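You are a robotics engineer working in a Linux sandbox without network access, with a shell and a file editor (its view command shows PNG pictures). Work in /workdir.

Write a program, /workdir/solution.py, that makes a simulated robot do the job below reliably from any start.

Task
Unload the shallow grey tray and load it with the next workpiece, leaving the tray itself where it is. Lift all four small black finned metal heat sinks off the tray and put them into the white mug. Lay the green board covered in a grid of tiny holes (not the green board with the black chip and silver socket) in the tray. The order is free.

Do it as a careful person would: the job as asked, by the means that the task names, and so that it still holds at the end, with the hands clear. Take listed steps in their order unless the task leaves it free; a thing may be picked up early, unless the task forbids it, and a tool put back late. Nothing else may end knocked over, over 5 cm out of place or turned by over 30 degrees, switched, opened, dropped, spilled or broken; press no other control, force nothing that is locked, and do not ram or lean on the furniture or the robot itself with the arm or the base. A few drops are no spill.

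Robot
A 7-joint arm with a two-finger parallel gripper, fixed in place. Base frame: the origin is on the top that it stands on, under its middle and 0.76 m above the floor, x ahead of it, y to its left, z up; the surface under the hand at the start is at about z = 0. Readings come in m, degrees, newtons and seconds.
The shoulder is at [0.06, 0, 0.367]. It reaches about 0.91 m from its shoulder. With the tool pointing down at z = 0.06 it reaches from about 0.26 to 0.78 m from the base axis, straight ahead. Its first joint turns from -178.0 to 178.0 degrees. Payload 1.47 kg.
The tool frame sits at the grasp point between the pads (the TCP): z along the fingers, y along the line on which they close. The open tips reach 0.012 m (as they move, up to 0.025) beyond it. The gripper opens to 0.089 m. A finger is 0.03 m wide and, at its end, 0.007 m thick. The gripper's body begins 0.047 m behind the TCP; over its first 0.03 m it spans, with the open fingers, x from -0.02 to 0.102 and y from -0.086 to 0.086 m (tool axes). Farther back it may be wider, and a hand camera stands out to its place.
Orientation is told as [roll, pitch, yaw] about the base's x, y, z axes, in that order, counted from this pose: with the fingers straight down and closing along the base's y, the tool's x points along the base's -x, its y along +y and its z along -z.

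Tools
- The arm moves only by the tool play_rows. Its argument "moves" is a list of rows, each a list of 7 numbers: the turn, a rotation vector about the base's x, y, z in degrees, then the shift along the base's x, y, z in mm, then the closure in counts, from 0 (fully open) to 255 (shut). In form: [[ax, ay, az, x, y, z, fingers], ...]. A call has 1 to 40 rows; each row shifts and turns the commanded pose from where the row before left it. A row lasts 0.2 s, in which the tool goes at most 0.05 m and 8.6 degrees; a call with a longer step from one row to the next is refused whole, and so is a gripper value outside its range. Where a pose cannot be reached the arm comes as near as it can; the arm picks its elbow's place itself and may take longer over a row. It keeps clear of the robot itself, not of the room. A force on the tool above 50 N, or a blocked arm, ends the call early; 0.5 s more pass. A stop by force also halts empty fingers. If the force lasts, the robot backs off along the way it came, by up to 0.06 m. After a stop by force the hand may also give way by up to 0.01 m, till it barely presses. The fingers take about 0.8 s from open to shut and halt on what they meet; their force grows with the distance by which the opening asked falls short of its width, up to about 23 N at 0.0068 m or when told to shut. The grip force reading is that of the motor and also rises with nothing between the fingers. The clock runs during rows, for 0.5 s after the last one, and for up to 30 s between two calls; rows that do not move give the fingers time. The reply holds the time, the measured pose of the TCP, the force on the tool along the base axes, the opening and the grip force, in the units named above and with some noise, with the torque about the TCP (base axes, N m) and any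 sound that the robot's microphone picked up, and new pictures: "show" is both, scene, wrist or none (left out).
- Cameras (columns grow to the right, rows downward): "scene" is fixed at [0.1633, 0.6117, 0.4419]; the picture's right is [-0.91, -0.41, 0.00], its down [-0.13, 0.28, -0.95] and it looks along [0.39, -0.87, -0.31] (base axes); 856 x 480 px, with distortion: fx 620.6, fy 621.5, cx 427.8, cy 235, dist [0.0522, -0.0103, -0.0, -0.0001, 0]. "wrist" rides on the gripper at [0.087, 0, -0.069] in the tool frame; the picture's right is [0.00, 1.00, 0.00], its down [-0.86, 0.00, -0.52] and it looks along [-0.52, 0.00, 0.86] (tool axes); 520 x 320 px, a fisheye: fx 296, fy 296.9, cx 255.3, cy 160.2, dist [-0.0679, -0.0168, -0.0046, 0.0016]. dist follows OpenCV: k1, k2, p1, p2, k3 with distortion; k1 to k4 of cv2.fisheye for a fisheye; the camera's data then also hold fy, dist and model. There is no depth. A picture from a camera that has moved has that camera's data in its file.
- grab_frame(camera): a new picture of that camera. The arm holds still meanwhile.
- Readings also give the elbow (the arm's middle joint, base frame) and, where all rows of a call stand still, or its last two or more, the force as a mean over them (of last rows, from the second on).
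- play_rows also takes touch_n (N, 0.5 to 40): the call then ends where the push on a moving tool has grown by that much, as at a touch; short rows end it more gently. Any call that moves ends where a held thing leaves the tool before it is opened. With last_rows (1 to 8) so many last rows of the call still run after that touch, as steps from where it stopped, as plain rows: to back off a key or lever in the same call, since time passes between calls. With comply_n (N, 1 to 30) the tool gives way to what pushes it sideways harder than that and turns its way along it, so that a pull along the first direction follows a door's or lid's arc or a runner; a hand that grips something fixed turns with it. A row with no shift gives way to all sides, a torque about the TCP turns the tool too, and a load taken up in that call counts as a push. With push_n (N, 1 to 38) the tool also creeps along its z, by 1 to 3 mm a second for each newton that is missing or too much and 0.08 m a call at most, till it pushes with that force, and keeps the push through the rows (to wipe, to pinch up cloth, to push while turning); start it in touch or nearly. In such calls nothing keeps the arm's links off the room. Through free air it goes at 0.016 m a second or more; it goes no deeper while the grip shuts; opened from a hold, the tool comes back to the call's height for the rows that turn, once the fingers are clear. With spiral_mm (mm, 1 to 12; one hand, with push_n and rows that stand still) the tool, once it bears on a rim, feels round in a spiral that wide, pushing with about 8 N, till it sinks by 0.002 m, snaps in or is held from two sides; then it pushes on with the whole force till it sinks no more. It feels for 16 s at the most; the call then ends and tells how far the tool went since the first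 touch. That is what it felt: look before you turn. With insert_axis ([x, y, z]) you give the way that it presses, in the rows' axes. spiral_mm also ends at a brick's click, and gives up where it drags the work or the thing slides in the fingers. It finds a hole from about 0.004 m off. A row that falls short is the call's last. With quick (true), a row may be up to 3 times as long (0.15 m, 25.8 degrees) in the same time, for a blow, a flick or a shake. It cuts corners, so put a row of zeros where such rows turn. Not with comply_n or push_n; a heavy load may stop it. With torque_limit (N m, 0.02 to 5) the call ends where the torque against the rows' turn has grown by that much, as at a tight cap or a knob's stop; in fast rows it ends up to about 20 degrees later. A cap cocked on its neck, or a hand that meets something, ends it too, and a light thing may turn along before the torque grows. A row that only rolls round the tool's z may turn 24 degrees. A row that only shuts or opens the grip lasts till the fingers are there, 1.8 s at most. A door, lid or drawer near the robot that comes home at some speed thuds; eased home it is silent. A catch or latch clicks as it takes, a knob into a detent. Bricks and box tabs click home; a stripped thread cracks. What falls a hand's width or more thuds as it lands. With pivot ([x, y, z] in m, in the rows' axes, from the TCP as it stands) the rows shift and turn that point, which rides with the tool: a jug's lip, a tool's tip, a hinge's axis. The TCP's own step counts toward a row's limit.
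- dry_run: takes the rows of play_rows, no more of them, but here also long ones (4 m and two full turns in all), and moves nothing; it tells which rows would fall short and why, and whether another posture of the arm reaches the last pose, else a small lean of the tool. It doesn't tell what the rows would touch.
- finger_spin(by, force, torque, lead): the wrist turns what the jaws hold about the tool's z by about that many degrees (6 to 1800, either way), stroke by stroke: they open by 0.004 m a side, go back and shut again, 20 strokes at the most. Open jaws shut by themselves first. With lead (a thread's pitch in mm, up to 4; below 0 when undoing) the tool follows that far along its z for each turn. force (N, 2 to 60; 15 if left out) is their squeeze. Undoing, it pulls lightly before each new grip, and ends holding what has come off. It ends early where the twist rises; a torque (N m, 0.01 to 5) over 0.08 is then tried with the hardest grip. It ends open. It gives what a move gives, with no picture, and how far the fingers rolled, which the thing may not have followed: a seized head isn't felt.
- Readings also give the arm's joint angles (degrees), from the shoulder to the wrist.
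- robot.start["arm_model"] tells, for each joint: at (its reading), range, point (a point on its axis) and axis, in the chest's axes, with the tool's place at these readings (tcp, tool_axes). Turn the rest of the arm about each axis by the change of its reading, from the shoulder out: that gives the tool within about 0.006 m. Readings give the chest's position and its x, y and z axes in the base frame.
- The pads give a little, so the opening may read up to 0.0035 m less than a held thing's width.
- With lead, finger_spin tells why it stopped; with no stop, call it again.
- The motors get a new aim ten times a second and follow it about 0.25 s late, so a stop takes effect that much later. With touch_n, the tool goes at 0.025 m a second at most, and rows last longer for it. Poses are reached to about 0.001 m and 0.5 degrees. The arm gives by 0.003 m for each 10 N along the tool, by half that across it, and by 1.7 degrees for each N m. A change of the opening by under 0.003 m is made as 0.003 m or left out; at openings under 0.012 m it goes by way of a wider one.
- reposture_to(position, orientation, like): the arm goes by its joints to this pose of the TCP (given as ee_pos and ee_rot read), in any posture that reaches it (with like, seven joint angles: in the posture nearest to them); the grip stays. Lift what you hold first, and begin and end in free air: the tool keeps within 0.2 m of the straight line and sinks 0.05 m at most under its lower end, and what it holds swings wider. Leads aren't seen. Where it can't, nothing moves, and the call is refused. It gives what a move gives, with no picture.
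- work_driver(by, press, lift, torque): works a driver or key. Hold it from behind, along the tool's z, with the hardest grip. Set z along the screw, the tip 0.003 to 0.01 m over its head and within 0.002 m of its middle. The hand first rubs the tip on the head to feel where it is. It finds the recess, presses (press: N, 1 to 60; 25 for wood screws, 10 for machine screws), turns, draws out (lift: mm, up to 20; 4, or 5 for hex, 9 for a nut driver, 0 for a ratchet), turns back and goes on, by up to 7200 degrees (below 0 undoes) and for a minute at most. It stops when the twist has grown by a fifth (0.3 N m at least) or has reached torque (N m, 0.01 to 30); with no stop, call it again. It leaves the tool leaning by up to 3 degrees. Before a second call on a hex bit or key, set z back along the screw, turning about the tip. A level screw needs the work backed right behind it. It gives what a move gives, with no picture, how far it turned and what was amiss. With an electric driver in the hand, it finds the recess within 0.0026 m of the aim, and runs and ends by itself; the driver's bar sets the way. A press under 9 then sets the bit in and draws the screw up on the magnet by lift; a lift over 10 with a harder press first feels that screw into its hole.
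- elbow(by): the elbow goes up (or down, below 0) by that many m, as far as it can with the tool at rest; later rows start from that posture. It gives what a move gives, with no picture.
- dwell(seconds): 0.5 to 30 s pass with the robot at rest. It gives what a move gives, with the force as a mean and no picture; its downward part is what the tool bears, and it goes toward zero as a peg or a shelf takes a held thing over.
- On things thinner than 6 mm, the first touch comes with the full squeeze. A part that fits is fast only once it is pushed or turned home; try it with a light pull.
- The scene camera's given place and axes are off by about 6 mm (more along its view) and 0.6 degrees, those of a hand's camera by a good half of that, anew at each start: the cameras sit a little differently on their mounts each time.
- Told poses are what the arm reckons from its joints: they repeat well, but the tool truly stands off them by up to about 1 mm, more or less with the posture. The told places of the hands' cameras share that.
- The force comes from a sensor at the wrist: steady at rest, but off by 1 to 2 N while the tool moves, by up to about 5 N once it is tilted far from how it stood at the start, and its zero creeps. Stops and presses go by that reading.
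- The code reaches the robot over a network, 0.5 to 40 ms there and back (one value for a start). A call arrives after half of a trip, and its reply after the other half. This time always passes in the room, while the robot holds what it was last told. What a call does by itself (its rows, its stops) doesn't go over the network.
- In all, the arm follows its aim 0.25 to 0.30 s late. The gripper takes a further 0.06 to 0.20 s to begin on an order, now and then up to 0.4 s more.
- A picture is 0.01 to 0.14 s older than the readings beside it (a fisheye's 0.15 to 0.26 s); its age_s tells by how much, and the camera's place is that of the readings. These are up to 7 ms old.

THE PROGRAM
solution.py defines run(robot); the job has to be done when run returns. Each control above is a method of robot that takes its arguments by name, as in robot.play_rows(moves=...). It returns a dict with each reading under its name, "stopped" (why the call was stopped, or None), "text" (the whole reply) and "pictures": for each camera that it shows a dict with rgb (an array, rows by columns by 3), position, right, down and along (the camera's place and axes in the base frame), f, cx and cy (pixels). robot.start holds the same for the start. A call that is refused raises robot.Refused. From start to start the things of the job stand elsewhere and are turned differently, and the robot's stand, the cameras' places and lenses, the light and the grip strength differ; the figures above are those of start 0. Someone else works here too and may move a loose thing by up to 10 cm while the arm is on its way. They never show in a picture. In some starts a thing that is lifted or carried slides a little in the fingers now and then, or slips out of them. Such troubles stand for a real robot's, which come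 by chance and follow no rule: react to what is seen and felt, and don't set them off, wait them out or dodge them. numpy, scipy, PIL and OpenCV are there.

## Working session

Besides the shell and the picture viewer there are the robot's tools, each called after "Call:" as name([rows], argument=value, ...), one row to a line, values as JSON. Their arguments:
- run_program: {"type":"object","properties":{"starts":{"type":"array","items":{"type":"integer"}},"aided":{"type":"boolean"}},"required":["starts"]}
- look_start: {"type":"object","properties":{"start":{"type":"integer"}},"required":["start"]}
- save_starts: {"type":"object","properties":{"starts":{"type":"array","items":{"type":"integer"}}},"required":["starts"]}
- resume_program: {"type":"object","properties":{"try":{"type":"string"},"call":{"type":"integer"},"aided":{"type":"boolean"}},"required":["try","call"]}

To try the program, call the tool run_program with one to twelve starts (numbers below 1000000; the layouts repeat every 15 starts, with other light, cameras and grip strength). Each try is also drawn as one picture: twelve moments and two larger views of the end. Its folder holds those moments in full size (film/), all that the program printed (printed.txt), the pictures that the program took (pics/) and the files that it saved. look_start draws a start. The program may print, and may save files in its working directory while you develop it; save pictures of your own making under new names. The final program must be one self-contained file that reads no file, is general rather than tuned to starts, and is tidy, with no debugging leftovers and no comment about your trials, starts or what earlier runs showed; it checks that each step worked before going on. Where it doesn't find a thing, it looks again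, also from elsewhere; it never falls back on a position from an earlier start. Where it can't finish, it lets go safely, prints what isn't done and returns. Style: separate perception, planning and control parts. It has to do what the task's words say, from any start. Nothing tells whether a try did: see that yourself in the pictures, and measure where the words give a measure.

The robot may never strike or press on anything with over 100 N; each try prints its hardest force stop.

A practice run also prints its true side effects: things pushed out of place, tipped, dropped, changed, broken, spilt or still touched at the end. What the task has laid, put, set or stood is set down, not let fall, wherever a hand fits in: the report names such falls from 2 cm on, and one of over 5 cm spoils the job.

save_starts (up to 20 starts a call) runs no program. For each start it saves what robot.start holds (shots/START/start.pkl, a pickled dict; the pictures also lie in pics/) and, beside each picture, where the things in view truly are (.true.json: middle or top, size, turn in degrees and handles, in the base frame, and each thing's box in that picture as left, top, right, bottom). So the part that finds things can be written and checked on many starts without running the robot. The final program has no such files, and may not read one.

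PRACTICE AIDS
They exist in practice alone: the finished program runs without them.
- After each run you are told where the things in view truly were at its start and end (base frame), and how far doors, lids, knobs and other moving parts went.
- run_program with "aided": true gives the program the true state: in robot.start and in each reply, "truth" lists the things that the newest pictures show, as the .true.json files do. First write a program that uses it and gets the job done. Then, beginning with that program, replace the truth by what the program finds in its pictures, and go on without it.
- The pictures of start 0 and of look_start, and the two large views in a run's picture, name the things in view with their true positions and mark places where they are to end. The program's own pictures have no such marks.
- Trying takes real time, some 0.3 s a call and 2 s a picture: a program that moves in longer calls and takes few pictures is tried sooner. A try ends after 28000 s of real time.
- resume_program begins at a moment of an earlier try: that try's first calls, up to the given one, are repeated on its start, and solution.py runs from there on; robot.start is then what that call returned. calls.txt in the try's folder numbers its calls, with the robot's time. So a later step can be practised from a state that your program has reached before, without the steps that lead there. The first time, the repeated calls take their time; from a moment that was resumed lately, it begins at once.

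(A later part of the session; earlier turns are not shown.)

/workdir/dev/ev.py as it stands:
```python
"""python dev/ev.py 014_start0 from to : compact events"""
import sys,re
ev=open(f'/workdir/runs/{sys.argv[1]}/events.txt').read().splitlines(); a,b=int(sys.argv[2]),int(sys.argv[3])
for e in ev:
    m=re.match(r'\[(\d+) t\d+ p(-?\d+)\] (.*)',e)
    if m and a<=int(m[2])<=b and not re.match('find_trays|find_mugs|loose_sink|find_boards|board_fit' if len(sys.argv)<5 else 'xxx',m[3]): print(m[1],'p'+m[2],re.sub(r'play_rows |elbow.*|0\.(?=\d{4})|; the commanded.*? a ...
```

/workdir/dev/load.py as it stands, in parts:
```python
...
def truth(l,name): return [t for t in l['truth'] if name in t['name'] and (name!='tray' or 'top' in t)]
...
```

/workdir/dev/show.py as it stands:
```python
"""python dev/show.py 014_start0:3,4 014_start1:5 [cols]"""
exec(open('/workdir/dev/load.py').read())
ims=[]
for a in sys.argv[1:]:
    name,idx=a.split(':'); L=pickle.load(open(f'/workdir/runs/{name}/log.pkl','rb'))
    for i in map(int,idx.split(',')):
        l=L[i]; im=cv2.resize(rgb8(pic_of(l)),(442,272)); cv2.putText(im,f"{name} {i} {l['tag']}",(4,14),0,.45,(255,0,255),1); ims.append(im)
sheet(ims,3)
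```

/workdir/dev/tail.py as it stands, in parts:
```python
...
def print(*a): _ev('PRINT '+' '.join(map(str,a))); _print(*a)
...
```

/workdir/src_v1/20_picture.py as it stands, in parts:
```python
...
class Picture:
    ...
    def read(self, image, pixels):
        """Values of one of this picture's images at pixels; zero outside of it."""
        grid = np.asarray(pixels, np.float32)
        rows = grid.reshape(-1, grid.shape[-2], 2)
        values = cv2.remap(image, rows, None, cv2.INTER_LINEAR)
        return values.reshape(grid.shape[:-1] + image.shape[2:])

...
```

```bash
cd /workdir && python dev/ev.py 014_start3 46 75 | cut -c1-130; python dev/ev.py 014_start4 41 58 all | grep -v "board_fit\|mug" | cut -c1-130; python - <<'E'
exec(open('dev/load.py').read())
for n,i in (('014_start2',46),('014_start3',47),('014_start4',44)):
    L=pickle.load(open(f'runs/{n}/log.pkl','rb')); print(n,truth(L[i],'perforated'), len(L))
E
python dev/show.py 014_start2:46,47 014_start3:47,51,55,60 014_start4:42,54,55
```

```text
228 p46 untried -> G(P(4936,4710,0256 y32 t0) o0.075 c3.83)
231 p46 feel -> 0011
232 p46 stopped in row 11: the force on the tool changed by as much as was ask at [0.494 0.47  0.027] o=0748 
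232 p46 feel -> 0016
233 p46 grip -> True o=0645
233 p46 way_out -> [-0053  0046  0.004 ]
237 p46 INJECTED the held thing left the tool at [0.356 0.339 0.09 ] o=0.0 
237 p46 PRINT Setback: it slipped out of the fingers.
253 p50 locate_board -> [P(3741,3634,0145 y37 t4) [pic pic pic]]
253 p50 untried -> G(P(3526,3471,0274 y37 t0) o0.075 c0.06)
256 p51 untried -> G(P(3528,3473,0282 y37 t0) o0.075 c0.06)
259 p51 feel -> 0016
260 p51 feel -> 0012
261 p51 grip -> True o=0.064
261 p51 way_out -> [-0053  0046  0.004 ]
266 p52 tray_fit -> F(P(3487,3322,0000 y136 t0) q0.92 v0.71)
268 p52 stopped in row 9: the force on the tool changed by as much as was aske at [0.33  0.313 0.032] o=0.064 
268 p52 feel -> 0191
288 p57 locate_board -> [P(3501,3244,0109 y-43 t7) [pic pic pic]]
288 p57 untried -> G(P(3501,3244,0238 y137 t0) o0.075 c2.76)
291 p58 untried -> G(P(3499,3248,0243 y136 t0) o0.075 c2.64)
294 p58 feel -> 0018
295 p58 stopped in row 11: the force on the tool changed by as much as was ask at [0.35  0.325 0.029] o=0748 
295 p58 feel -> 0048
296 p58 grip -> False o=0.054
299 p58 PRINT Setback: the grasp missed.
314 p62 locate_board -> [P(3491,3324,0171 y47 t9) [pic pic pic]]
314 p62 untried -> G(P(3503,3338,0299 y47 t9) o0.075 c-1.62)
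317 p63 untried -> G(P(3486,3334,0241 y47 t12) o0.075 c-1.50)
320 p63 feel -> 0009
321 p63 feel -> 0003
322 p63 grip -> True o=0.064
322 p63 way_out -> [-0053  0046  0.004 ]
328 p64 tray_fit -> F(P(3534,3355,0000 y136 t0) q0.86 v0.70)
330 p64 stopped in row 9: the force on the tool changed by as much as was aske at [0.354 0.335 0.032] o=0.064 
330 p64 feel -> 0191
349 p69 locate_board -> [P(3531,3248,0099 y-43 t2) [pic pic pic]]
349 p69 untried -> G(P(3633,3152,0228 y137 t0) o0.075 c1.00)
352 p70 untried -> G(P(3640,3148,0233 y137 t0) o0.075 c1.25)
355 p70 feel -> 0003
356 p70 feel -> 0003
357 p70 grip -> True o=0556
357 p70 way_out -> [-0053  0046  0.004 ]
358 p70 stopped in row 3: the held thing left the tool [0.359 0.319 0.027] o=0556 
358 p70 PRINT Setback: it slipped out of the fingers.
201 p41 untried -> G(P(8625,-0097,0355 y104 t28) o0.014 c2.51)
204 p41 feel -> 0010
205 p41 feel -> 0014
206 p41 grip -> True o=0035
206 p41 way_out -> [0001 0.007  0.004 ]
209 p41 INJECTED the held thing left the tool at [0.738 0.002 0.091] o=0.0 
209 p41 PRINT Setback: it slipped out of the fingers.
214 p42 find_boards -> []
223 p45 find_boards -> [P(8136,1256,0133 y-90 t0) P(8502,1024,-0177 y1 t0) P(8422,-1428,-0366 y86 t0) P(8120,0421,0043 y107 t0)]
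223 p45 find_boards -> [P(7943,1257,0131 y-90 t0) P(7894,-0554,0451 y21 t0) P(8101,0951,-0211 y-4 t0)]
223 p45 find_boards -> [P(8529,1002,-0477 y3 t0) P(8438,-1671,-0476 y88 t0) P(7866,0801,0139 y-1 t0)]
227 p46 find_boards -> []
236 p49 find_boards -> []
236 p49 find_boards -> [P(8122,0421,0057 y107 t0) P(8580,0962,0026 y0 t0)]
236 p49 find_boards -> [P(8747,1024,-0439 y-0 t0)]
240 p50 find_boards -> []
250 p53 find_boards -> []
250 p53 find_boards -> [P(5999,0259,-0202 y-177 t0) P(4474,0596,0039 y-6 t0) P(6300,0916,-0145 y177 t0)]
250 p53 find_boards -> [P(4494,0762,0181 y1 t0)]
254 p54 find_boards -> [P(8424,-0107,-0098 y21 t0) P(9607,0147,-0029 y3 t0)]
264 p57 find_boards -> [P(8452,-0106,0044 y20 t0) P(9067,0467,0049 y89 t0) P(9332,0605,0416 y1 t0) P(8371,0054,-0611 y111 t0)]
264 p57 find_boards -> [P(9261,0947,-0211 y1 t0) P(9055,0469,0081 y90 t0) P(8310,-1335,-0342 y88 t0) P(8957,-0818,0029 y-73 t0)]
264 p57 find_boards -> [P(8462,-0165,0002 y25 t0) P(9066,0474,0039 y90 t0) P(8709,-0641,0123 y37 t0)]
264 p57 locate_board -> [P(8490,-0129,0276 y28 t39) [pic pic pic]]
264 p57 PRINT Setback: it lies out of reach.
268 p58 find_boards -> []
014_start2 [{'name': 'perforated prototyping board', 'centre': [0.684, 0.004, 0.033], 'size': [0.054, 0.064, 0.013], 'yaw': 62.0, 'tilt': 101, 'foot_top_z': [0.0, 0.066]}] 214
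014_start3 [{'name': 'perforated prototyping board', 'centre': [0.373, 0.363, 0.01], 'size': [0.054, 0.064, 0.013], 'yaw': 37.0, 'tilt': 179, 'foot_top_z': [0.003, 0.017]}] 119
014_start4 [{'name': 'perforated prototyping board', 'centre': [0.85, -0.015, 0.028], 'size': [0.054, 0.064, 0.013], 'yaw': -154.0, 'tilt': 39, 'foot_top_z': [0.001, 0.055]}] 165
```

View /tmp/c.png

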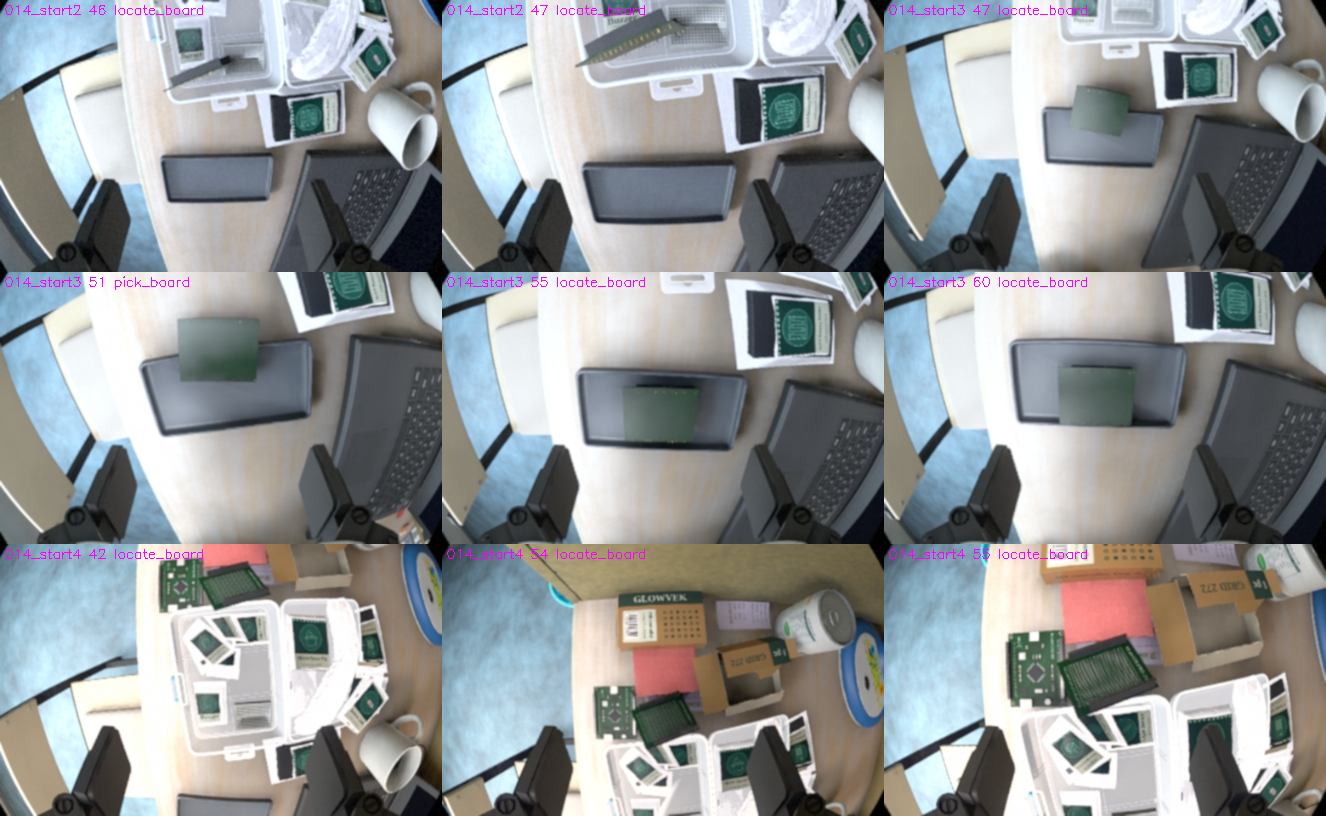

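```bash
cd /workdir && ls -la . src dev && wc -l src/* && cat src/00_head* src/10_geometry* src/20_picture*
```

```text
.:
total 108
drwxr-xr-x  9 agent agent  4096 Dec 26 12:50 .
drwxr-xr-x 22 root  root   4096 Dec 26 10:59 ..
drwxr-xr-x  2 agent agent  4096 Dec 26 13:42 dev
drwxr-xr-x  2 agent agent  4096 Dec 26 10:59 pics
drwxr-xr-x 59 agent agent  4096 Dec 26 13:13 runs
drwxr-xr-x 37 agent agent  4096 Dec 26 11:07 shots
-rw-r--r--  1 agent agent 69702 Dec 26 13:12 solution.py
drwxr-xr-x  2 agent agent  4096 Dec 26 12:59 src
drwxr-xr-x  2 agent agent  4096 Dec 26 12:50 src_v1
drwxr-xr-x  3 agent agent  4096 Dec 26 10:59 start0

dev:
total 84
drwxr-xr-x 2 agent agent 4096 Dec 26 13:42 .
drwxr-xr-x 9 agent agent 4096 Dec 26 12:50 ..
-rw-r--r-- 1 agent agent 6678 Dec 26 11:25 aided_main.py
-rwxr-xr-x 1 agent agent  183 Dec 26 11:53 build.sh
-rw-r--r-- 1 agent agent 1387 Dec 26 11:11 cam.py
-rw-r--r-- 1 agent agent 1563 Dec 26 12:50 collect.py
-rw-r--r-- 1 agent agent  485 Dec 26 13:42 ev.py
-rw-r--r-- 1 agent agent 2121 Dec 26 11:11 explib.py
-rwxr-xr-x 1 agent agent  251 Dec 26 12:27 inject.sh
-rw-r--r-- 1 agent agent 1353 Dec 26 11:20 kin.py
-rw-r--r-- 1 agent agent 2552 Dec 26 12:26 load.py
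-rw-r--r-- 1 agent agent  718 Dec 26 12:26 moves.py
-rw-r--r-- 1 agent agent  516 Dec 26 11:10 sheet.py
-rw-r--r-- 1 agent agent  410 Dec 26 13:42 show.py
-rwxr-xr-x 1 agent agent  260 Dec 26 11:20 show.sh
-rw-r--r-- 1 agent agent  180 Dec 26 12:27 sub.py
-rw-r--r-- 1 agent agent  949 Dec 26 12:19 sum.py
-rw-r--r-- 1 agent agent 1109 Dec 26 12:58 surveys.py
-rw-r--r-- 1 agent agent 4152 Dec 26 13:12 tail.py

src:
total 96
drwxr-xr-x 2 agent agent  4096 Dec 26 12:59 .
drwxr-xr-x 9 agent agent  4096 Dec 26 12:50 ..
-rw-r--r-- 1 agent agent   443 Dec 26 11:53 00_head.py
-rw-r--r-- 1 agent agent  4140 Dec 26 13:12 10_geometry.py
-rw-r--r-- 1 agent agent  8992 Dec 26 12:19 20_picture.py
-rw-r--r-- 1 agent agent 12397 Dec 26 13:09 22_finders.py
-rw-r--r-- 1 agent agent  1616 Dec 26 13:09 23_relief.py
-rw-r--r-- 1 agent agent  5656 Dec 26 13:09 24_board.py
-rw-r--r-- 1 agent agent  3260 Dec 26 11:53 30_kin.py
-rw-r--r-- 1 agent agent  6989 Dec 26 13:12 32_plan.py
-rw-r--r-- 1 agent agent  6174 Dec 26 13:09 40_control.py
-rw-r--r-- 1 agent agent 15883 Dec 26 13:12 50_job.py
   16 src/00_head.py
  130 src/10_geometry.py
  191 src/20_picture.py
  248 src/22_finders.py
   32 src/23_relief.py
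  112 src/24_board.py
   64 src/30_kin.py
  133 src/32_plan.py
  151 src/40_control.py
  340 src/50_job.py
 1417 total
"""Move the four heat sinks from the grey tray into the mug, then lay the perforated board in it.

Lengths are in metres and angles in degrees, in the robot's base frame unless said otherwise.
"""
from contextlib import suppress
from dataclasses import dataclass, replace
from itertools import product

import cv2
import numpy as np
from scipy.optimize import least_squares
from scipy.spatial.transform import Rotation

FULL_OPENING = 0.089


# ---------------------------------------------------------------------------
# Geometry
# ---------------------------------------------------------------------------

UP = np.array([0.0, 0.0, 1.0])
TOOL_DOWN = np.diag([-1.0, 1.0, -1.0])


def wrap(angle, period=360.0):
    return (angle + period / 2) % period - period / 2


def unit(v):
    return np.asarray(v, float) / np.linalg.norm(v)


def heading(angle):
    return np.array([np.cos(np.radians(angle)), np.sin(np.radians(angle)), 0.0])


def bearing(v):
    return float(np.degrees(np.arctan2(v[1], v[0])))


def at_height(point, z):
    return np.array([point[0], point[1], z], float)


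def flat_distance(a, b):
    return float(np.hypot(a[0] - b[0], a[1] - b[1]))


def turn(vector):
    """Rotation matrix of a rotation vector given in degrees."""
    return Rotation.from_rotvec(np.radians(vector)).as_matrix()


def turn_vector(matrix):
    return np.degrees(Rotation.from_matrix(matrix).as_rotvec())


def turn_between(a, b):
    """The least rotation vector that turns one direction into another."""
    axis = np.cross(a, b)
    size = np.linalg.norm(axis)
    return axis / max(size, 1e-9) * np.degrees(np.arctan2(size, np.dot(a, b)))


def hand_rotation(camera_side, lean=(0.0, 0.0, 0.0)):
    """Fingers down with the camera at a bearing, then leant by a rotation vector."""
    return turn(lean) @ turn(UP * (camera_side + 180.0)) @ TOOL_DOWN


def lean_towards(angle, amount):
    """The lean that points the fingers towards a bearing."""
    return amount * heading(angle - 90.0)


def side_and_lean(rotation):
    """Inverse of hand_rotation."""
    lean = turn_between(-UP, rotation[:, 2])
    return bearing(turn(-lean) @ rotation[:, 0]), lean


def box_corners(xs, ys, zs):
    return np.array([[x, y, z] for x in xs for y in ys for z in zs])


def circle(radius, z):
    return np.array([radius * heading(angle) + z * UP for angle in range(0, 360, 6)])


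def rounded_ring(length, width, radius, z):
    """Points round a level rectangle with rounded corners, anticlockwise."""
    return np.array([[sx * (length / 2 - radius), sy * (width / 2 - radius), z]
                     + radius * heading(90 * k + step)
                     for k, (sx, sy) in enumerate([(1, 1), (-1, 1), (-1, -1), (1, -1)])
                     for step in np.linspace(0, 90, 9)])


@dataclass(frozen=True)
class Pose:
    position: np.ndarray
    rotation: np.ndarray

    @staticmethod
    def level(position, yaw=0.0):
        return Pose(np.asarray(position, float), turn(UP * yaw))

    @property
    def yaw(self):
        return bearing(self.rotation[:, 0])

    def to_world(self, points):
        return self.position + np.asarray(points) @ self.rotation.T

    def to_local(self, points):
        return (np.asarray(points) - self.position) @ self.rotation

    def seen_from(self, frame):
        return Pose(frame.to_local(self.position), frame.rotation.T @ self.rotation)

    def placed_in(self, frame):
        return Pose(frame.to_world(self.position), frame.rotation @ self.rotation)

    def moved(self, change):
        """Shifted by three numbers (m) and turned about its origin by three more (degrees)."""
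        return Pose(self.position + change[:3], turn(change[3:]) @ self.rotation)

    def turned_about(self, pivot, vector):
        return Pose(pivot + turn(vector) @ (self.position - pivot), turn(vector) @ self.rotation)

    def squared(self, direction, limit):
        """With its nearest axis turned onto a direction, if that is within a limit."""
        cosines = direction @ self.rotation
        nearest = np.abs(cosines).argmax()
        vector = turn_between(np.sign(cosines[nearest]) * self.rotation[:, nearest], direction)
        return self.turned_about(self.position, vector) if np.linalg.norm(vector) < limit else self

    def shifted(self, offset):
        return Pose(self.position + offset, self.rotation)

    def at_height(self, z):
        return Pose(at_height(self.position, z), self.rotation)

    def backed(self, distance):
        """Drawn back along its own z."""
        return self.shifted(-distance * self.rotation[:, 2])


# ---------------------------------------------------------------------------
# Perception: pictures
# ---------------------------------------------------------------------------

def finger_reach(opening):
    """How far the fingertips stand out beyond the TCP."""
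    return 0.025 - 0.013 * (opening / FULL_OPENING) ** 3


def finger_boxes(opening):
    """Corners of boxes round the fingers and their links, in the tool frame."""
    half, tip = opening / 2, finger_reach(opening)
    parts = [((-0.017, 0.017), (-0.002, 0.009), (-0.045, 0.002)),
             ((-0.015, 0.015), (0.000, 0.016), (-0.050, -0.008)),
             ((-0.018, 0.018), (0.000, 0.024), (-0.075, -0.038)),
             ((-0.012, 0.012), (0.010, 0.055), (-0.075, -0.050))]
    return [box_corners(xs, sign * (half + np.array(ys)), tip + np.array(zs))
            for xs, ys, zs in parts for sign in (1, -1)]


def told_camera(data):
    axes = np.array([data[k] for k in ("right", "down", "along")], float).T
    return Pose(np.array(data["position"], float), Rotation.from_matrix(axes).as_matrix())


class Picture:
    """A picture with its camera, as images of grey, log brightness and greenness."""

    def __init__(self, data, camera):
        self.camera = camera
        self.focal = np.array([data["f"], data.get("fy", data["f"])])
        self.middle = np.array([data["cx"], data["cy"]])
        self.dist = np.array(data.get("dist", np.zeros(5)), float)
        self.fisheye = data.get("model") == "fisheye"
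        rgb = cv2.GaussianBlur(np.asarray(data["rgb"], np.float32), (0, 0), 0.7)
        self.rgb = rgb / float(np.percentile(rgb.mean(axis=2), 98))
        self.grey = self.rgb.mean(axis=2)
        self.light = np.log(self.grey + 0.03)
        logs = np.log(self.rgb + 0.06)
        self.green = logs[..., 1] - (logs[..., 0] + logs[..., 2]) / 2
        self.usable = np.ones(self.grey.shape, np.float32)
        if self.fisheye:
            v, u = np.indices(self.grey.shape)
            self.usable[np.hypot(u - self.middle[0], v - self.middle[1]) > 0.92 * self.focal[0]] = 0

    def hide(self, corners):
        """Leave out what a convex thing covers."""
        pixels = np.round(self.project(corners)).astype(np.int32)
        cv2.fillConvexPoly(self.usable, cv2.convexHull(pixels), 0.0)

    def project(self, points):
        local = self.camera.to_local(points)
        xy, depth, k = local[..., :2], local[..., 2], self.dist
        radius = np.maximum(np.hypot(xy[..., 0], xy[..., 1]), 1e-9)
        if self.fisheye:
            angle = np.minimum(np.arctan2(radius, depth), 1.25)
            a = angle ** 2
            bent = angle * (1 + a * (k[0] + a * (k[1] + a * (k[2] + a * k[3]))))
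        else:
            slope = np.minimum(radius / np.maximum(depth, 1e-6), 1.5)
            a = slope ** 2
            bent = slope * (1 + a * (k[0] + a * (k[1] + a * k[4])))
        return xy * (bent / radius)[..., None] * self.focal + self.middle

    def read(self, image, pixels):
        """Values of one of this picture's images at pixels; zero outside of it."""
        grid = np.asarray(pixels, np.float32)
        rows = grid.reshape(-1, grid.shape[-2], 2)
        values = cv2.remap(image, rows, None, cv2.INTER_LINEAR)
        return values.reshape(grid.shape[:-1] + image.shape[2:])

    def typical(self, image, points, percentile=50):
        """The level of one of this picture's images over the points that it shows."""
        pixels = self.project(points)
        values = self.read(image, pixels)[self.shows(pixels)]
        return float(np.percentile(values, percentile)) if len(values) else np.nan

    def shows(self, pixels):
        return self.read(self.usable, pixels) > 0.99

    def pixel_size(self, point):
        return float(np.linalg.norm(point - self.camera.position) / self.focal[0])


def plan_grid(half_width, step):
    """Points of a level square round the origin; columns run along x and rows along y."""
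    offsets = np.arange(-round(half_width / step), round(half_width / step) + 1) * step
    x, y = np.meshgrid(offsets, offsets)
    return np.stack([x, y, np.zeros_like(x)], axis=-1)


# ---------------------------------------------------------------------------
# Perception: fitting shapes to the edges in pictures
# ---------------------------------------------------------------------------

def spread_along(lines, count):
    """Evenly spread points on a list of (from, to) lines, with the lines' directions."""
    lines = np.asarray(lines, float)
    spans = lines[:, 1] - lines[:, 0]
    lengths = np.linalg.norm(spans, axis=1)
    ends = np.cumsum(lengths)
    marks = (np.arange(count) + 0.5) / count * ends[-1]
    index = np.searchsorted(ends, marks)
    directions = spans[index] / lengths[index, None]
    return lines[index, 1] - (ends[index] - marks)[:, None] * directions, directions


def closed(ring):
    return np.stack([ring, np.roll(ring, -1, axis=0)], axis=1)


def silhouette(corners, eye):
    """The corners of a convex thing that bound it, anticlockwise as the eye sees them."""
    rays = corners - eye
    along = unit(rays.mean(axis=0))
    right = unit(np.cross(along, [0.6, 0.64, 0.48]))
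    flat = rays @ np.array([right, np.cross(right, along)]).T / (rays @ along)[:, None]
    return corners[cv2.convexHull(flat.astype(np.float32), returnPoints=False)[:, 0]]


def find_edges(picture, points, directions, reach):
    """Near each point of a line, the best edge within reach (pixels) that is brighter on
    the line's right: its pixel, its normal and its contrast."""
    pixels = picture.project(points)
    along = picture.project(points + 0.001 * directions) - pixels
    normals = along[:, ::-1] * [-1, 1] / np.maximum(np.linalg.norm(along, axis=1), 1e-9)[:, None]
    offsets = np.arange(-reach - 1.5, reach + 1.6, 0.5)
    line = pixels[:, None] + offsets[:, None] * normals[:, None]
    grey, shown = picture.read(picture.grey, line), picture.shows(line)
    rise = (grey[:, 4:] - grey[:, :-4]) * (shown[:, 4:] & shown[:, :-4])
    level = (grey[:, 4:] + grey[:, :-4]) / 2 + 0.05
    liking = np.exp(-0.5 * (offsets[3:-3] / reach) ** 2)
    rows = np.arange(len(points))
    best = (rise[:, 1:-1] / np.sqrt(level[:, 1:-1]) * liking).argmax(axis=1) + 1
    before, peak, after = (rise[rows, best + k] for k in (-1, 0, 1))
    fraction = np.clip((after - before) / np.maximum(4 * peak - 2 * (before + after), 1e-6), -1, 1)
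    found = pixels + (offsets[best + 2] + 0.5 * fraction)[:, None] * normals
    return found, normals, np.where(picture.shows(pixels), peak / level[rows, best], np.nan)


@dataclass(frozen=True)
class Fit:
    """A pose, how well the pictures agree with it (0 to 1) and the share that they show."""
    pose: Pose
    quality: float
    visible: float


def ranked(fits, least_quality, least_visible):
    """The poses of the good fits, best first, one for each place."""
    poses = []
    for fit in sorted(fits, key=lambda fit: -fit.quality):
        if (fit.quality >= least_quality and fit.visible >= least_visible
                and all(flat_distance(fit.pose.position, p.position) > 0.015 for p in poses)):
            poses.append(fit.pose)
    return poses


def fit_edges(pictures, outline, first, spread, reaches):
    """Move a shape till its outline lies on edges. outline(eye) gives points and directions in
    the shape's frame; spread tells how unsure the first pose is (see Pose.moved)."""
    steps = np.diag(np.asarray(spread, float))[np.nonzero(spread)]
    change = np.zeros(len(steps))
    for reach in reaches:
        pose, marks = first.moved(change @ steps), []
        for picture in pictures:
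            points, directions = outline(pose.to_local(picture.camera.position))
            marks.append((picture, points, *find_edges(
                picture, pose.to_world(points), directions @ pose.rotation.T, reach)))

        def gaps(x):
            moved = first.moved(x @ steps)
            return np.concatenate([np.sum((p.project(moved.to_world(points)) - found) * normals, 1)
                                   for p, points, found, normals, _ in marks])

        contrast = np.concatenate([mark[4] for mark in marks])
        trust = np.clip(np.nan_to_num(contrast) / 0.2, 0, 1)
        gap = gaps(change)
        slopes = np.array([gaps(change + 0.01 * e) - gap for e in np.eye(len(steps))]).T / 0.01
        offset = gap - slopes @ change
        for scale in reach * np.array([1.0, 0.5, 0.25, 0.25, 0.25]):
            weighted = slopes.T * trust ** 2 / (1 + (gap / scale) ** 2)
            change = -np.linalg.solve(weighted @ slopes + np.eye(len(steps)), weighted @ offset)
            change = np.clip(change, -3, 3)
            gap = offset + slopes @ change
    visible = ~np.isnan(contrast)
    tolerance = 0.7 + 0.0005 / min(p.pixel_size(first.position) for p in pictures)
    agreeing = np.sum((np.abs(gap) < tolerance) & (trust > 0.4))
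    return Fit(first.moved(change @ steps), agreeing / max(visible.sum(), 1), visible.mean())
```

```bash
cd /workdir && cat src/22_finders* src/23_relief*
```

```text
# ---------------------------------------------------------------------------
# Perception: the hand camera's mount
# ---------------------------------------------------------------------------

def pad_outline():
    """The edges of the open fingers' pads that the hand camera sees against the room."""
    inner, outer, tip = FULL_OPENING / 2, FULL_OPENING / 2 + 0.0076, 0.0098
    lines = np.array([[[-0.0145, inner, tip - 0.028], [-0.0145, inner, tip - 0.005]],
                      [[-0.0105, inner, tip], [0.0105, inner, tip]],
                      [[0.015, inner + 0.003, tip], [0.015, outer - 0.001, tip]],
                      [[0.015, outer, tip - 0.002], [0.015, outer, tip - 0.013]]])
    return spread_along(np.r_[lines[:, ::-1], lines * [1, -1, 1]], 120)


def camera_shift(frames):
    """How far the hand camera sits off its told place, in its own axes, judged by where the
    open fingers appear. frames are (picture data, hand pose) with different backgrounds."""
    cameras = [(told_camera(data), hand) for data, hand in frames]
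    mount = Pose(np.mean([hand.to_local(c.position) for c, hand in cameras], axis=0),
                 Rotation.from_matrix([hand.rotation.T @ c.rotation for c, hand in cameras])
                 .mean().as_matrix())
    brightest = np.max([data["rgb"] for data, _ in frames], axis=0)
    picture = Picture({**frames[0][0], "rgb": brightest}, mount)
    fit = fit_edges([picture], lambda eye: pad_outline(), Pose.level([0, 0, 0]),
                    [0.01, 0.01, 0.01, 0, 0, 0], (32, 24, 16, 8, 4, 2))
    return -fit.pose.position @ mount.rotation if fit.quality > 0.55 else None


# ---------------------------------------------------------------------------
# Perception: searching a picture as if seen from above
# ---------------------------------------------------------------------------

class PlanView:
    """A level square of the room as a picture shows it."""

    def __init__(self, picture, centre, half_width, step):
        self.picture, self.step = picture, step
        self.points = centre + plan_grid(half_width, step)
        self.pixels = picture.project(self.points)
        self.shown = picture.shows(self.pixels)

    def image(self, source):
        values = self.picture.read(source, self.pixels)
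        return np.where(self.shown, values, np.median(source)).astype(np.float32)

    def stencil(self, half_width, yaw):
        """The x and y of a kernel's cells in the frame of a thing turned by yaw."""
        cells = plan_grid(half_width, self.step) @ turn(UP * yaw)
        return cells[..., 0], cells[..., 1]

    def best(self, scores, yaws, count, spacing):
        """Poses at the highest peaks of the score maps, one map for each yaw."""
        scores = np.asarray(scores, np.float32)
        top = np.where(self.shown, scores.max(axis=0), -np.inf).astype(np.float32)
        size = 2 * round(spacing / self.step) + 1
        peaks = np.argwhere((top >= cv2.dilate(top, np.ones((size, size)))) & (top > 0))
        peaks = sorted(map(tuple, peaks), key=lambda cell: -top[cell])[:count]
        return [Pose.level(self.points[r, c], yaws[scores[:, r, c].argmax()]) for r, c in peaks]


def mean_under(image, mask):
    return cv2.filter2D(image, -1, (mask / mask.sum()).astype(np.float32))


def convex_outline(corners, count):
    return lambda eye: spread_along(closed(silhouette(corners, eye)), count)


def if_dark(fit, picture, inside, outside, margin):
    """The fit, marked down unless the points inside are darker than those outside and not green."""
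    darker = picture.typical(picture.light, outside, 40) - picture.typical(picture.light, inside)
    greener = picture.typical(picture.green, inside) - np.median(picture.green)
    factor = np.clip(darker / margin, 0, 1) * np.clip((0.16 - greener) / 0.08, 0, 1)
    return replace(fit, quality=fit.quality * np.nan_to_num(factor))


# ---------------------------------------------------------------------------
# Perception: the tray (its origin is the middle of its underside, x is along its length)
# ---------------------------------------------------------------------------

TRAY_HALF = np.array([0.075, 0.040])
TRAY_INNER_HALF = np.array([0.068, 0.034])
TRAY_RIM, TRAY_FLOOR = 0.012, 0.0035
TRAY_OUTLINE = convex_outline(np.r_[rounded_ring(0.146, 0.076, 0.007, TRAY_RIM),
                                    rounded_ring(0.148, 0.078, 0.007, 0.0)], 100)


def tray_guesses(picture, centre, radius):
    """Dark oblongs of the tray's size with something brighter on every side."""
    view = PlanView(picture, at_height(centre, TRAY_RIM / 2), radius, 0.004)
    light, yaws, scores = view.image(picture.light), np.arange(0, 180, 7.5), []
    for yaw in yaws:
        x, y = view.stencil(0.1, yaw)
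        sides = [(sign * a - half, np.abs(b) < 0.8 * other) for sign in (1, -1)
                 for a, b, (half, other) in ((x, y, TRAY_HALF), (y, x, TRAY_HALF[::-1]))]
        scores.append(np.min([mean_under(light, beside & (np.abs(out - 0.014) < 0.007))
                              - mean_under(light, beside & (np.abs(out + 0.008) < 0.007))
                              for out, beside in sides], axis=0))
    return [Pose.level(at_height(p.position + shift * heading(p.yaw), 0.0), p.yaw + angle)
            for p in view.best(scores, yaws, 4, 0.04)
            for shift, angle in ((0, 0), (0, -25), (0, 25), (-0.014, 0), (0.014, 0))]


def tray_ring(margin, z):
    """Points round the tray, a margin outside of its edge."""
    return spread_along(closed(rounded_ring(*2 * (TRAY_HALF + margin), 0.007, z)), 120)[0]


def tray_fit(picture, guess):
    spread = [0.015, 0.015, 0.0 if picture.fisheye else 0.004, 0, 0, 10]
    fit = fit_edges([picture], TRAY_OUTLINE, guess, spread, (12, 8, 5, 3, 2))
    inside, outside = (fit.pose.to_world(tray_ring(m, TRAY_RIM / 2)) for m in (-0.011, 0.012))
    return if_dark(fit, picture, inside, outside, 0.25)


def find_trays(picture, centre, radius):
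    return ranked([tray_fit(picture, g) for g in tray_guesses(picture, centre, radius)], 0.55, 0.6)


def within_tray(tray, points, margin):
    return bool(np.all(np.abs(tray.to_local(points)[..., :2]) < TRAY_INNER_HALF + margin))


# ---------------------------------------------------------------------------
# Perception: the mug (its origin is the middle of its foot)
# ---------------------------------------------------------------------------

MUG_RADIUS, MUG_BORE, MUG_HEIGHT = 0.039, 0.0355, 0.095


def mug_outline(eye):
    """The bright body's silhouette, and the rim's near side against the shaded inside."""
    body = silhouette(np.r_[circle(MUG_RADIUS, MUG_HEIGHT), circle(0.038, 0.005)], eye)
    bore = closed(circle(MUG_BORE, MUG_HEIGHT))
    return spread_along(np.r_[closed(body[::-1]), bore[bore[:, 0, :2] @ unit(eye[:2]) > 0.012]], 140)


def mug_guesses(picture, centre, radius):
    """Places where an upright cylinder of the mug's size would be evenly white and brighter
    than what shows beside and above it."""
    view = PlanView(picture, at_height(centre, 0.0), radius, 0.005)
    away = (view.points - picture.camera.position) * [1, 1, 0]
    away /= np.maximum(np.linalg.norm(away, axis=-1, keepdims=True), 1e-6)
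    across = np.cross(UP, away)

    def light(back, aside, heights=(0.02, 0.05, 0.08)):
        foot = view.points + back * away + aside * across
        return np.array([picture.read(picture.light, picture.project(foot + z * UP))
                         for z in heights])

    wall = np.concatenate([light(-0.037, 0.012 * k) for k in (-1, 0, 1)])
    steps = [np.mean(light(-0.022, 0.032 * s) - light(0.0, 0.048 * s), axis=0) for s in (1, -1)]
    steps.append(wall.mean(axis=0) - light(0.048, 0.0, (MUG_HEIGHT + 0.008,))[0])
    score = np.mean(np.minimum(steps, 0.8), axis=0) + np.min(steps, axis=0) / 2 - wall.std(axis=0)
    view.shown = picture.shows(picture.project(view.points - MUG_RADIUS * away + 0.07 * UP))
    return view.best([score], [0.0], 10, 0.02)


def mug_fit(picture, guess):
    spread = [0.015, 0.015, 0.0 if picture.fisheye else 0.004, 0, 0, 0]
    return fit_edges([picture], mug_outline, guess, spread, (12, 6, 3, 2))


def find_mugs(picture, centre, radius):
    guesses = [Pose.level(at_height(centre, 0.0))] + mug_guesses(picture, centre, radius)
    return ranked([mug_fit(picture, guess) for guess in guesses], 0.55, 0.5)


# ---------------------------------------------------------------------------
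# Perception: the heat sinks (the origin is in the middle; they may rest on any face)
# ---------------------------------------------------------------------------

SINK_HALF = np.array([0.0115, 0.0125, 0.008])
SINK_CORNERS = box_corners(*np.outer(SINK_HALF, [-1, 1]))
SINK_OUTLINE = convex_outline(0.96 * SINK_CORNERS, 48)
SINK_RESTS = [np.eye(3), turn([90, 0, 0]), turn([0, 90, 0])]


def sink_extent(sink, direction):
    """How far the heat sink reaches from its middle in a direction."""
    return float(np.abs(direction @ sink.rotation) @ SINK_HALF)


def brightness_at(picture, place):
    return picture.typical(picture.light, place + circle(0.005, 0.0))


def sink_guesses(picture, centre, radius):
    """Small spots that are darker than what lies round them."""
    view = PlanView(picture, centre, radius, 0.002)
    light = view.image(picture.light)
    x, y = view.stencil(0.03, 0.0)
    distance, angle = np.hypot(x, y), np.degrees(np.arctan2(y, x))
    around = [mean_under(light, (np.abs(distance - 0.022) < 0.005) & (np.abs(wrap(angle - a)) < 23))
              for a in range(0, 360, 45)]
    score = np.mean(np.sort(around, axis=0)[1:5], axis=0) - mean_under(light, distance < 0.011)
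    return view.best([score - 0.15], [0.0], 8, 0.012)


def sink_fit(pictures, centres, spread):
    """The best fit near some places, over the faces that it may rest on and its turns."""
    guesses = [Pose(centre, turn(UP * yaw) @ rest)
               for centre, rest, yaw in product(centres, SINK_RESTS, range(0, 180, 30))]
    fits = [fit_edges(pictures, SINK_OUTLINE, guess, spread, (6, 4, 3, 2)) for guess in guesses]
    fit = max(fits, key=lambda f: f.quality * f.visible - 3 * sink_extent(f.pose, UP))
    middle = fit.pose.position
    return if_dark(fit, pictures[0], middle + circle(0.005, 0.0), middle + circle(0.025, 0.0), 0.5)


def sink_seen_again(picture, sink):
    """The heat sink's pose in a close picture, or None if it is not where it was."""
    fit = fit_edges([picture], SINK_OUTLINE, sink, [0.002, 0.002, 0, 0, 0, 3], (10, 6, 4, 2))
    middle = fit.pose.position
    fit = if_dark(fit, picture, middle + circle(0.006, 0.0), middle + circle(0.025, 0.0), 0.3)
    return fit.pose if fit.quality > 0.35 else None


def black_on(tray, picture, place):
    """Whether something blacker than the tray's floor lies in it at a place."""
    floor = picture.typical(picture.light, tray.to_world(tray_ring(-0.011, TRAY_RIM / 2)), 60)
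    return within_tray(tray, place, 0.006) and brightness_at(picture, place) < floor - 0.45


def sinks_on(tray, picture):
    """The heat sinks that lie flat in the tray."""
    centre = tray.position + (TRAY_FLOOR + SINK_HALF[2]) * UP
    fits = [sink_fit([picture], [guess.position], [0.004, 0.004, 0, 0, 0, 12])
            for guess in sink_guesses(picture, centre, 0.1)]
    return [sink for sink in ranked(fits, 0.5, 0.9) if black_on(tray, picture, sink.position)]


def loose_sink_fits(pictures, centre):
    """Fits of heat sinks at any height and lean near a place, from several pictures."""
    eye, fits = pictures[0].camera.position, []
    for spot in [centre] + [guess.position for guess in sink_guesses(pictures[0], centre, 0.11)]:
        centres = [spot + (eye - spot) * (z - spot[2]) / (eye - spot)[2] for z in (0.012, 0.028)]
        fits.append(sink_fit(pictures, centres, [0.005, 0.005, 0.006, 7, 7, 12]))
    return [fit for fit in fits if brightness_at(pictures[0], fit.pose.position) < -1.7]


def darkened_places(before, after, centre, radius):
    """Where something small and dark has turned up between two pictures from one place."""
    old, new = (PlanView(picture, centre, radius, 0.002) for picture in (before, after))
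    change = (old.image(before.light) - new.image(after.light)) * (old.shown & new.shown)
    score = mean_under(change, np.hypot(*new.stencil(0.01, 0.0)) < 0.008)
    return [peak.position for peak in new.best([score - 0.6], [0.0], 3, 0.02)]


# ---------------------------------------------------------------------------
# Perception: whatever else lies about
# ---------------------------------------------------------------------------

def relief(pictures, centre, half_width):
    """Points on the edges in the first picture, at the heights where the others show them too."""
    view = PlanView(pictures[0], at_height(centre, 0.0), half_width, 0.001)
    eye, heights = pictures[0].camera.position, np.arange(-0.004, 0.07, 0.0015)
    rays = (eye - view.points) / eye[2]

    def local(image):
        return cv2.GaussianBlur(image, (0, 0), 2.5)

    first = view.image(pictures[0].light)
    variance = local(first ** 2) - local(first) ** 2

    def likeness(picture, height):
        pixels = picture.project(view.points + height * rays)
        other = picture.read(picture.light, pixels)
        mean = local(other)
        shared = local(first * other) - local(first) * mean
        return 2 * shared / (variance + local(other ** 2) - mean ** 2 + 2e-4) * picture.shows(pixels)

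    scores = np.array([sum(likeness(p, z) for p in pictures[1:]) for z in heights]) / (len(pictures) - 1)
    best = heights[scores.argmax(axis=0)]
    rival = np.where(np.abs(heights[:, None, None] - best) > 0.008, scores, 0).max(axis=0)
    slopes = [(1000 * cv2.Sobel(first, -1, *order)).astype(np.int16) for order in ((1, 0), (0, 1))]
    sure = (1 - scores.max(axis=0) < np.minimum(0.15, 0.6 * (1 - rival))) & view.shown
    edges = cv2.Canny(*slopes, 100, 150, L2gradient=True) > 0
    return (view.points + best[..., None] * rays)[sure & edges & (best > 0.004)]
```

```bash
cd /workdir && cat src/24_board* src/30_kin*
```

```text
# ---------------------------------------------------------------------------
# Perception: the perforated board (origin in the middle of its top face, pin headers along y)
# ---------------------------------------------------------------------------

BOARD_HALF = np.array([0.0265, 0.0315])
BOARD_CORNERS = box_corners(*np.outer(BOARD_HALF, [-1, 1]), [0.0])
BOARD_OUTLINE = convex_outline(1.015 * BOARD_CORNERS, 80)
BOARD_TOP = 0.0048
HEADER_X, HEADER_HEIGHT = 0.025, 0.0085
FACE_UP, FACE_DOWN = np.eye(3), turn([0, 180, 0])


def board_look(x, y, eye):
    """Brightness and greenness of the board, and where each of the two is known. The grid of
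    tinned holes is too fine to resolve and shows as an even, paler field; the back is plain."""
    def within(margin):
        return (np.abs(x) < BOARD_HALF[0] + margin) & (np.abs(y) < BOARD_HALF[1] + margin)

    if eye[2] < 0:
        return [(-1.0 * within(0.0), within(0.003)), (0.3 * within(0.0), within(0.003))]
    header = np.zeros(x.shape, bool)
    for foot in (-HEADER_X, HEADER_X):
        top = foot + (foot - eye[0]) * HEADER_HEIGHT / (eye[2] - HEADER_HEIGHT)
        header |= (x > min(foot, top) - 0.0015) & (x < max(foot, top) + 0.0015)
    x, y = np.abs(x), np.abs(y)
    parts = [header & (y < 0.026), (x < 0.0205) & (y < 0.0225),
             (x < 0.019) & (np.abs(y - 0.0265) < 0.0012), within(0.0)]
    light = np.select(parts, [-0.5, 0.0, -0.3, -0.8], -0.3)
    green = np.select(parts, [0.0, 0.17, 0.27, 0.42], 0.0)
    return [(light, (x < BOARD_HALF[0] - 0.002) & (y < BOARD_HALF[1] - 0.001)),
            (green, within(0.003))]


def board_guesses(picture, centre, radius, face):
    view = PlanView(picture, centre, radius, 0.002)
    images = [cv2.GaussianBlur(view.image(i), (0, 0), 0.7) for i in (picture.light, picture.green)]
    yaws, scores = np.arange(0, 180, 10), []
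    for yaw in yaws:
        likeness = 0.0
        for image, (look, known) in zip(images, board_look(*view.stencil(0.046, yaw), face[2])):
            look = cv2.GaussianBlur(look, (0, 0), 0.9)
            kernel = known * (look - look[known].mean()) / look[known].std() / known.sum()
            variance = mean_under(image ** 2, known) - mean_under(image, known) ** 2
            likeness += cv2.filter2D(image, -1, kernel) / np.sqrt(np.abs(variance) + 1e-3)
        scores.append(likeness)
    return [Pose(p.position, turn(UP * (p.yaw + offset)) @ face)
            for p in view.best(scores, yaws, 5, 0.02) for offset in (0, 90)]


def face_fit(pictures, guess, spread):
    """Move a board that lies face up till the pictures match its look best."""
    cells = plan_grid(0.038, 0.001)
    x, y = cells[..., 0], cells[..., 1]
    steps = np.diag(np.asarray(spread, float))[np.nonzero(spread)]
    pose, visible = guess, 0.0
    for blur in (2.5, 1.3):
        layers, shares = [], []
        for picture in pictures:
            shown = picture.shows(picture.project(pose.to_world(cells)))
            shown = cv2.erode(shown.astype(np.uint8), np.ones((5, 5))) > 0
            shares.append(shown.mean())
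            looks = board_look(x, y, pose.to_local(picture.camera.position))
            for image, (look, known) in zip((picture.light, picture.green), looks):
                used = known & shown
                if used.sum() < 500:
                    return Fit(guess, 0.0, 0.0)
                shading = np.linalg.qr(np.c_[np.ones(used.sum()), x[used], y[used]])[0]

                def pattern(values, used=used, shading=shading):
                    values = cv2.GaussianBlur(values, (0, 0), blur)[used]
                    values = values - shading @ (shading.T @ values)
                    return values / (np.linalg.norm(values) + 1e-6)

                layers.append((picture, image, pattern, pattern(look)))

        def misfit(change):
            points = guess.moved(change @ steps).to_world(cells)
            return np.concatenate([pattern(p.read(image, p.project(points))) - wanted
                                   for p, image, pattern, wanted in layers] + [0.03 * change])

        def slopes(change):
            return np.array([misfit(change + e) - misfit(change - e)
                             for e in 0.03 * np.eye(len(steps))]).T / 0.06

        change = least_squares(misfit, np.zeros(len(steps)) if pose is guess else change, slopes,
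                               max_nfev=10, ftol=1e-3).x
        pose, visible = guess.moved(change @ steps), min(shares)
    return Fit(pose, 1 - np.sum(misfit(change)[:-len(steps)] ** 2) / (2 * len(layers)), visible)


def back_fit(pictures, guess, spread):
    """Fit the outline of a board that lies face down; it must be plain and green inside."""
    fit, picture = fit_edges(pictures, BOARD_OUTLINE, guess, spread, (12, 8, 5, 3, 2)), pictures[0]
    inside = fit.pose.to_world(plan_grid(0.022, 0.001))
    light = picture.read(picture.light, picture.project(inside))
    plain = np.std(light - cv2.GaussianBlur(light, (0, 0), 3)) < 0.05
    green = picture.typical(picture.green, inside, 75) > np.median(picture.green) + 0.065
    return replace(fit, quality=(0.4 + 0.6 * fit.quality) * (plain and green))


def board_fit(pictures, guess):
    """From several pictures, the board's lean is found too."""
    lean = 5 * (len(pictures) > 1)
    fit = face_fit if guess.rotation[2, 2] > 0 else back_fit
    return fit(pictures, guess, [0.006, 0.006, 0.005, lean, lean, 10])


def find_boards(picture, centre, radius, least_quality):
    return ranked([board_fit([picture], guess) for face in (FACE_UP, FACE_DOWN)
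                   for guess in board_guesses(picture, centre, radius, face)], least_quality, 0.7)


# ---------------------------------------------------------------------------
# Planning: the arm's reach and posture
# ---------------------------------------------------------------------------

class Kinematics:
    """The arm's joints, from the model that the robot tells."""

    def __init__(self, start):
        model = start["arm_model"]
        origin, axes = np.array(start["chest position"]), np.array(start["chest axes"])
        self.zero = np.array(model["at"])
        self.limits = np.array(model["range"], float)
        self.points = origin + np.array(model["point"]) @ axes
        self.axes = np.array([unit(a) for a in np.array(model["axis"]) @ axes])
        self.tcp = origin + np.array(model["tcp"]) @ axes
        self.tool = Rotation.from_matrix((np.array(model["tool_axes"]) @ axes).T).as_matrix()
        self.shoulder, elbow, wrist = self.points[[1, 3, 4]]
        self.span = np.linalg.norm(elbow - self.shoulder) + np.linalg.norm(wrist - elbow)
        self.hand_length = self.axes[6] @ (self.tcp - wrist)
        self.hand_offset = np.linalg.norm(np.cross(self.axes[6], self.tcp - wrist))

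    def forward(self, joints):
        """The hand's pose and the elbow's place."""
        steps = turn(self.axes * (np.asarray(joints) - self.zero)[:, None])
        rotation, shift, points = np.eye(3), np.zeros(3), []
        for point, step in zip(self.points, steps):
            points.append(rotation @ point + shift)
            shift = shift + rotation @ (point - step @ point)
            rotation = rotation @ step
        return Pose(rotation @ self.tcp + shift, rotation @ self.tool), points[3]

    def posture(self, pose, aside, distance):
        """Joints for a pose with the elbow a distance aside from the shoulder."""
        outward = bearing(pose.position - self.shoulder)
        sign = np.sign(aside @ heading(outward + 90))
        roll = wrap(outward - side_and_lean(pose.rotation)[0] - 35 * sign)
        first = np.array([outward + 50 * sign, 35, -55 * sign, 120, 40 * sign, 50, roll])

        def misfit(joints):
            hand, elbow = self.forward(joints)
            return np.r_[hand.position - pose.position,
                         0.004 * turn_vector(hand.rotation @ pose.rotation.T),
                         0.1 * ((elbow - self.shoulder) @ aside - distance)]

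        low, high = self.limits.T
        return least_squares(misfit, np.clip(first, low + 1, high - 1), bounds=(low, high)).x

    def slack(self, pose):
        """By how much the arm could stretch farther at a pose, in metres."""
        along = pose.rotation[:, 2]
        to_hand = pose.position - self.hand_length * along - self.shoulder
        across = np.linalg.norm(np.cross(to_hand, along)) - self.hand_offset
        return self.span - np.hypot(to_hand @ along, across)

    def within_reach(self, pose, pivot, outward=None, margin=0.01):
        """The pose, leant outward about a pivot as little as reaching it takes; else None."""
        outward = bearing(pivot - self.shoulder) if outward is None else outward
        for amount in range(0, 46):
            leant = pose.turned_about(pivot, lean_towards(outward, amount))
            if self.slack(leant) > margin:
                return leant
        return None
```

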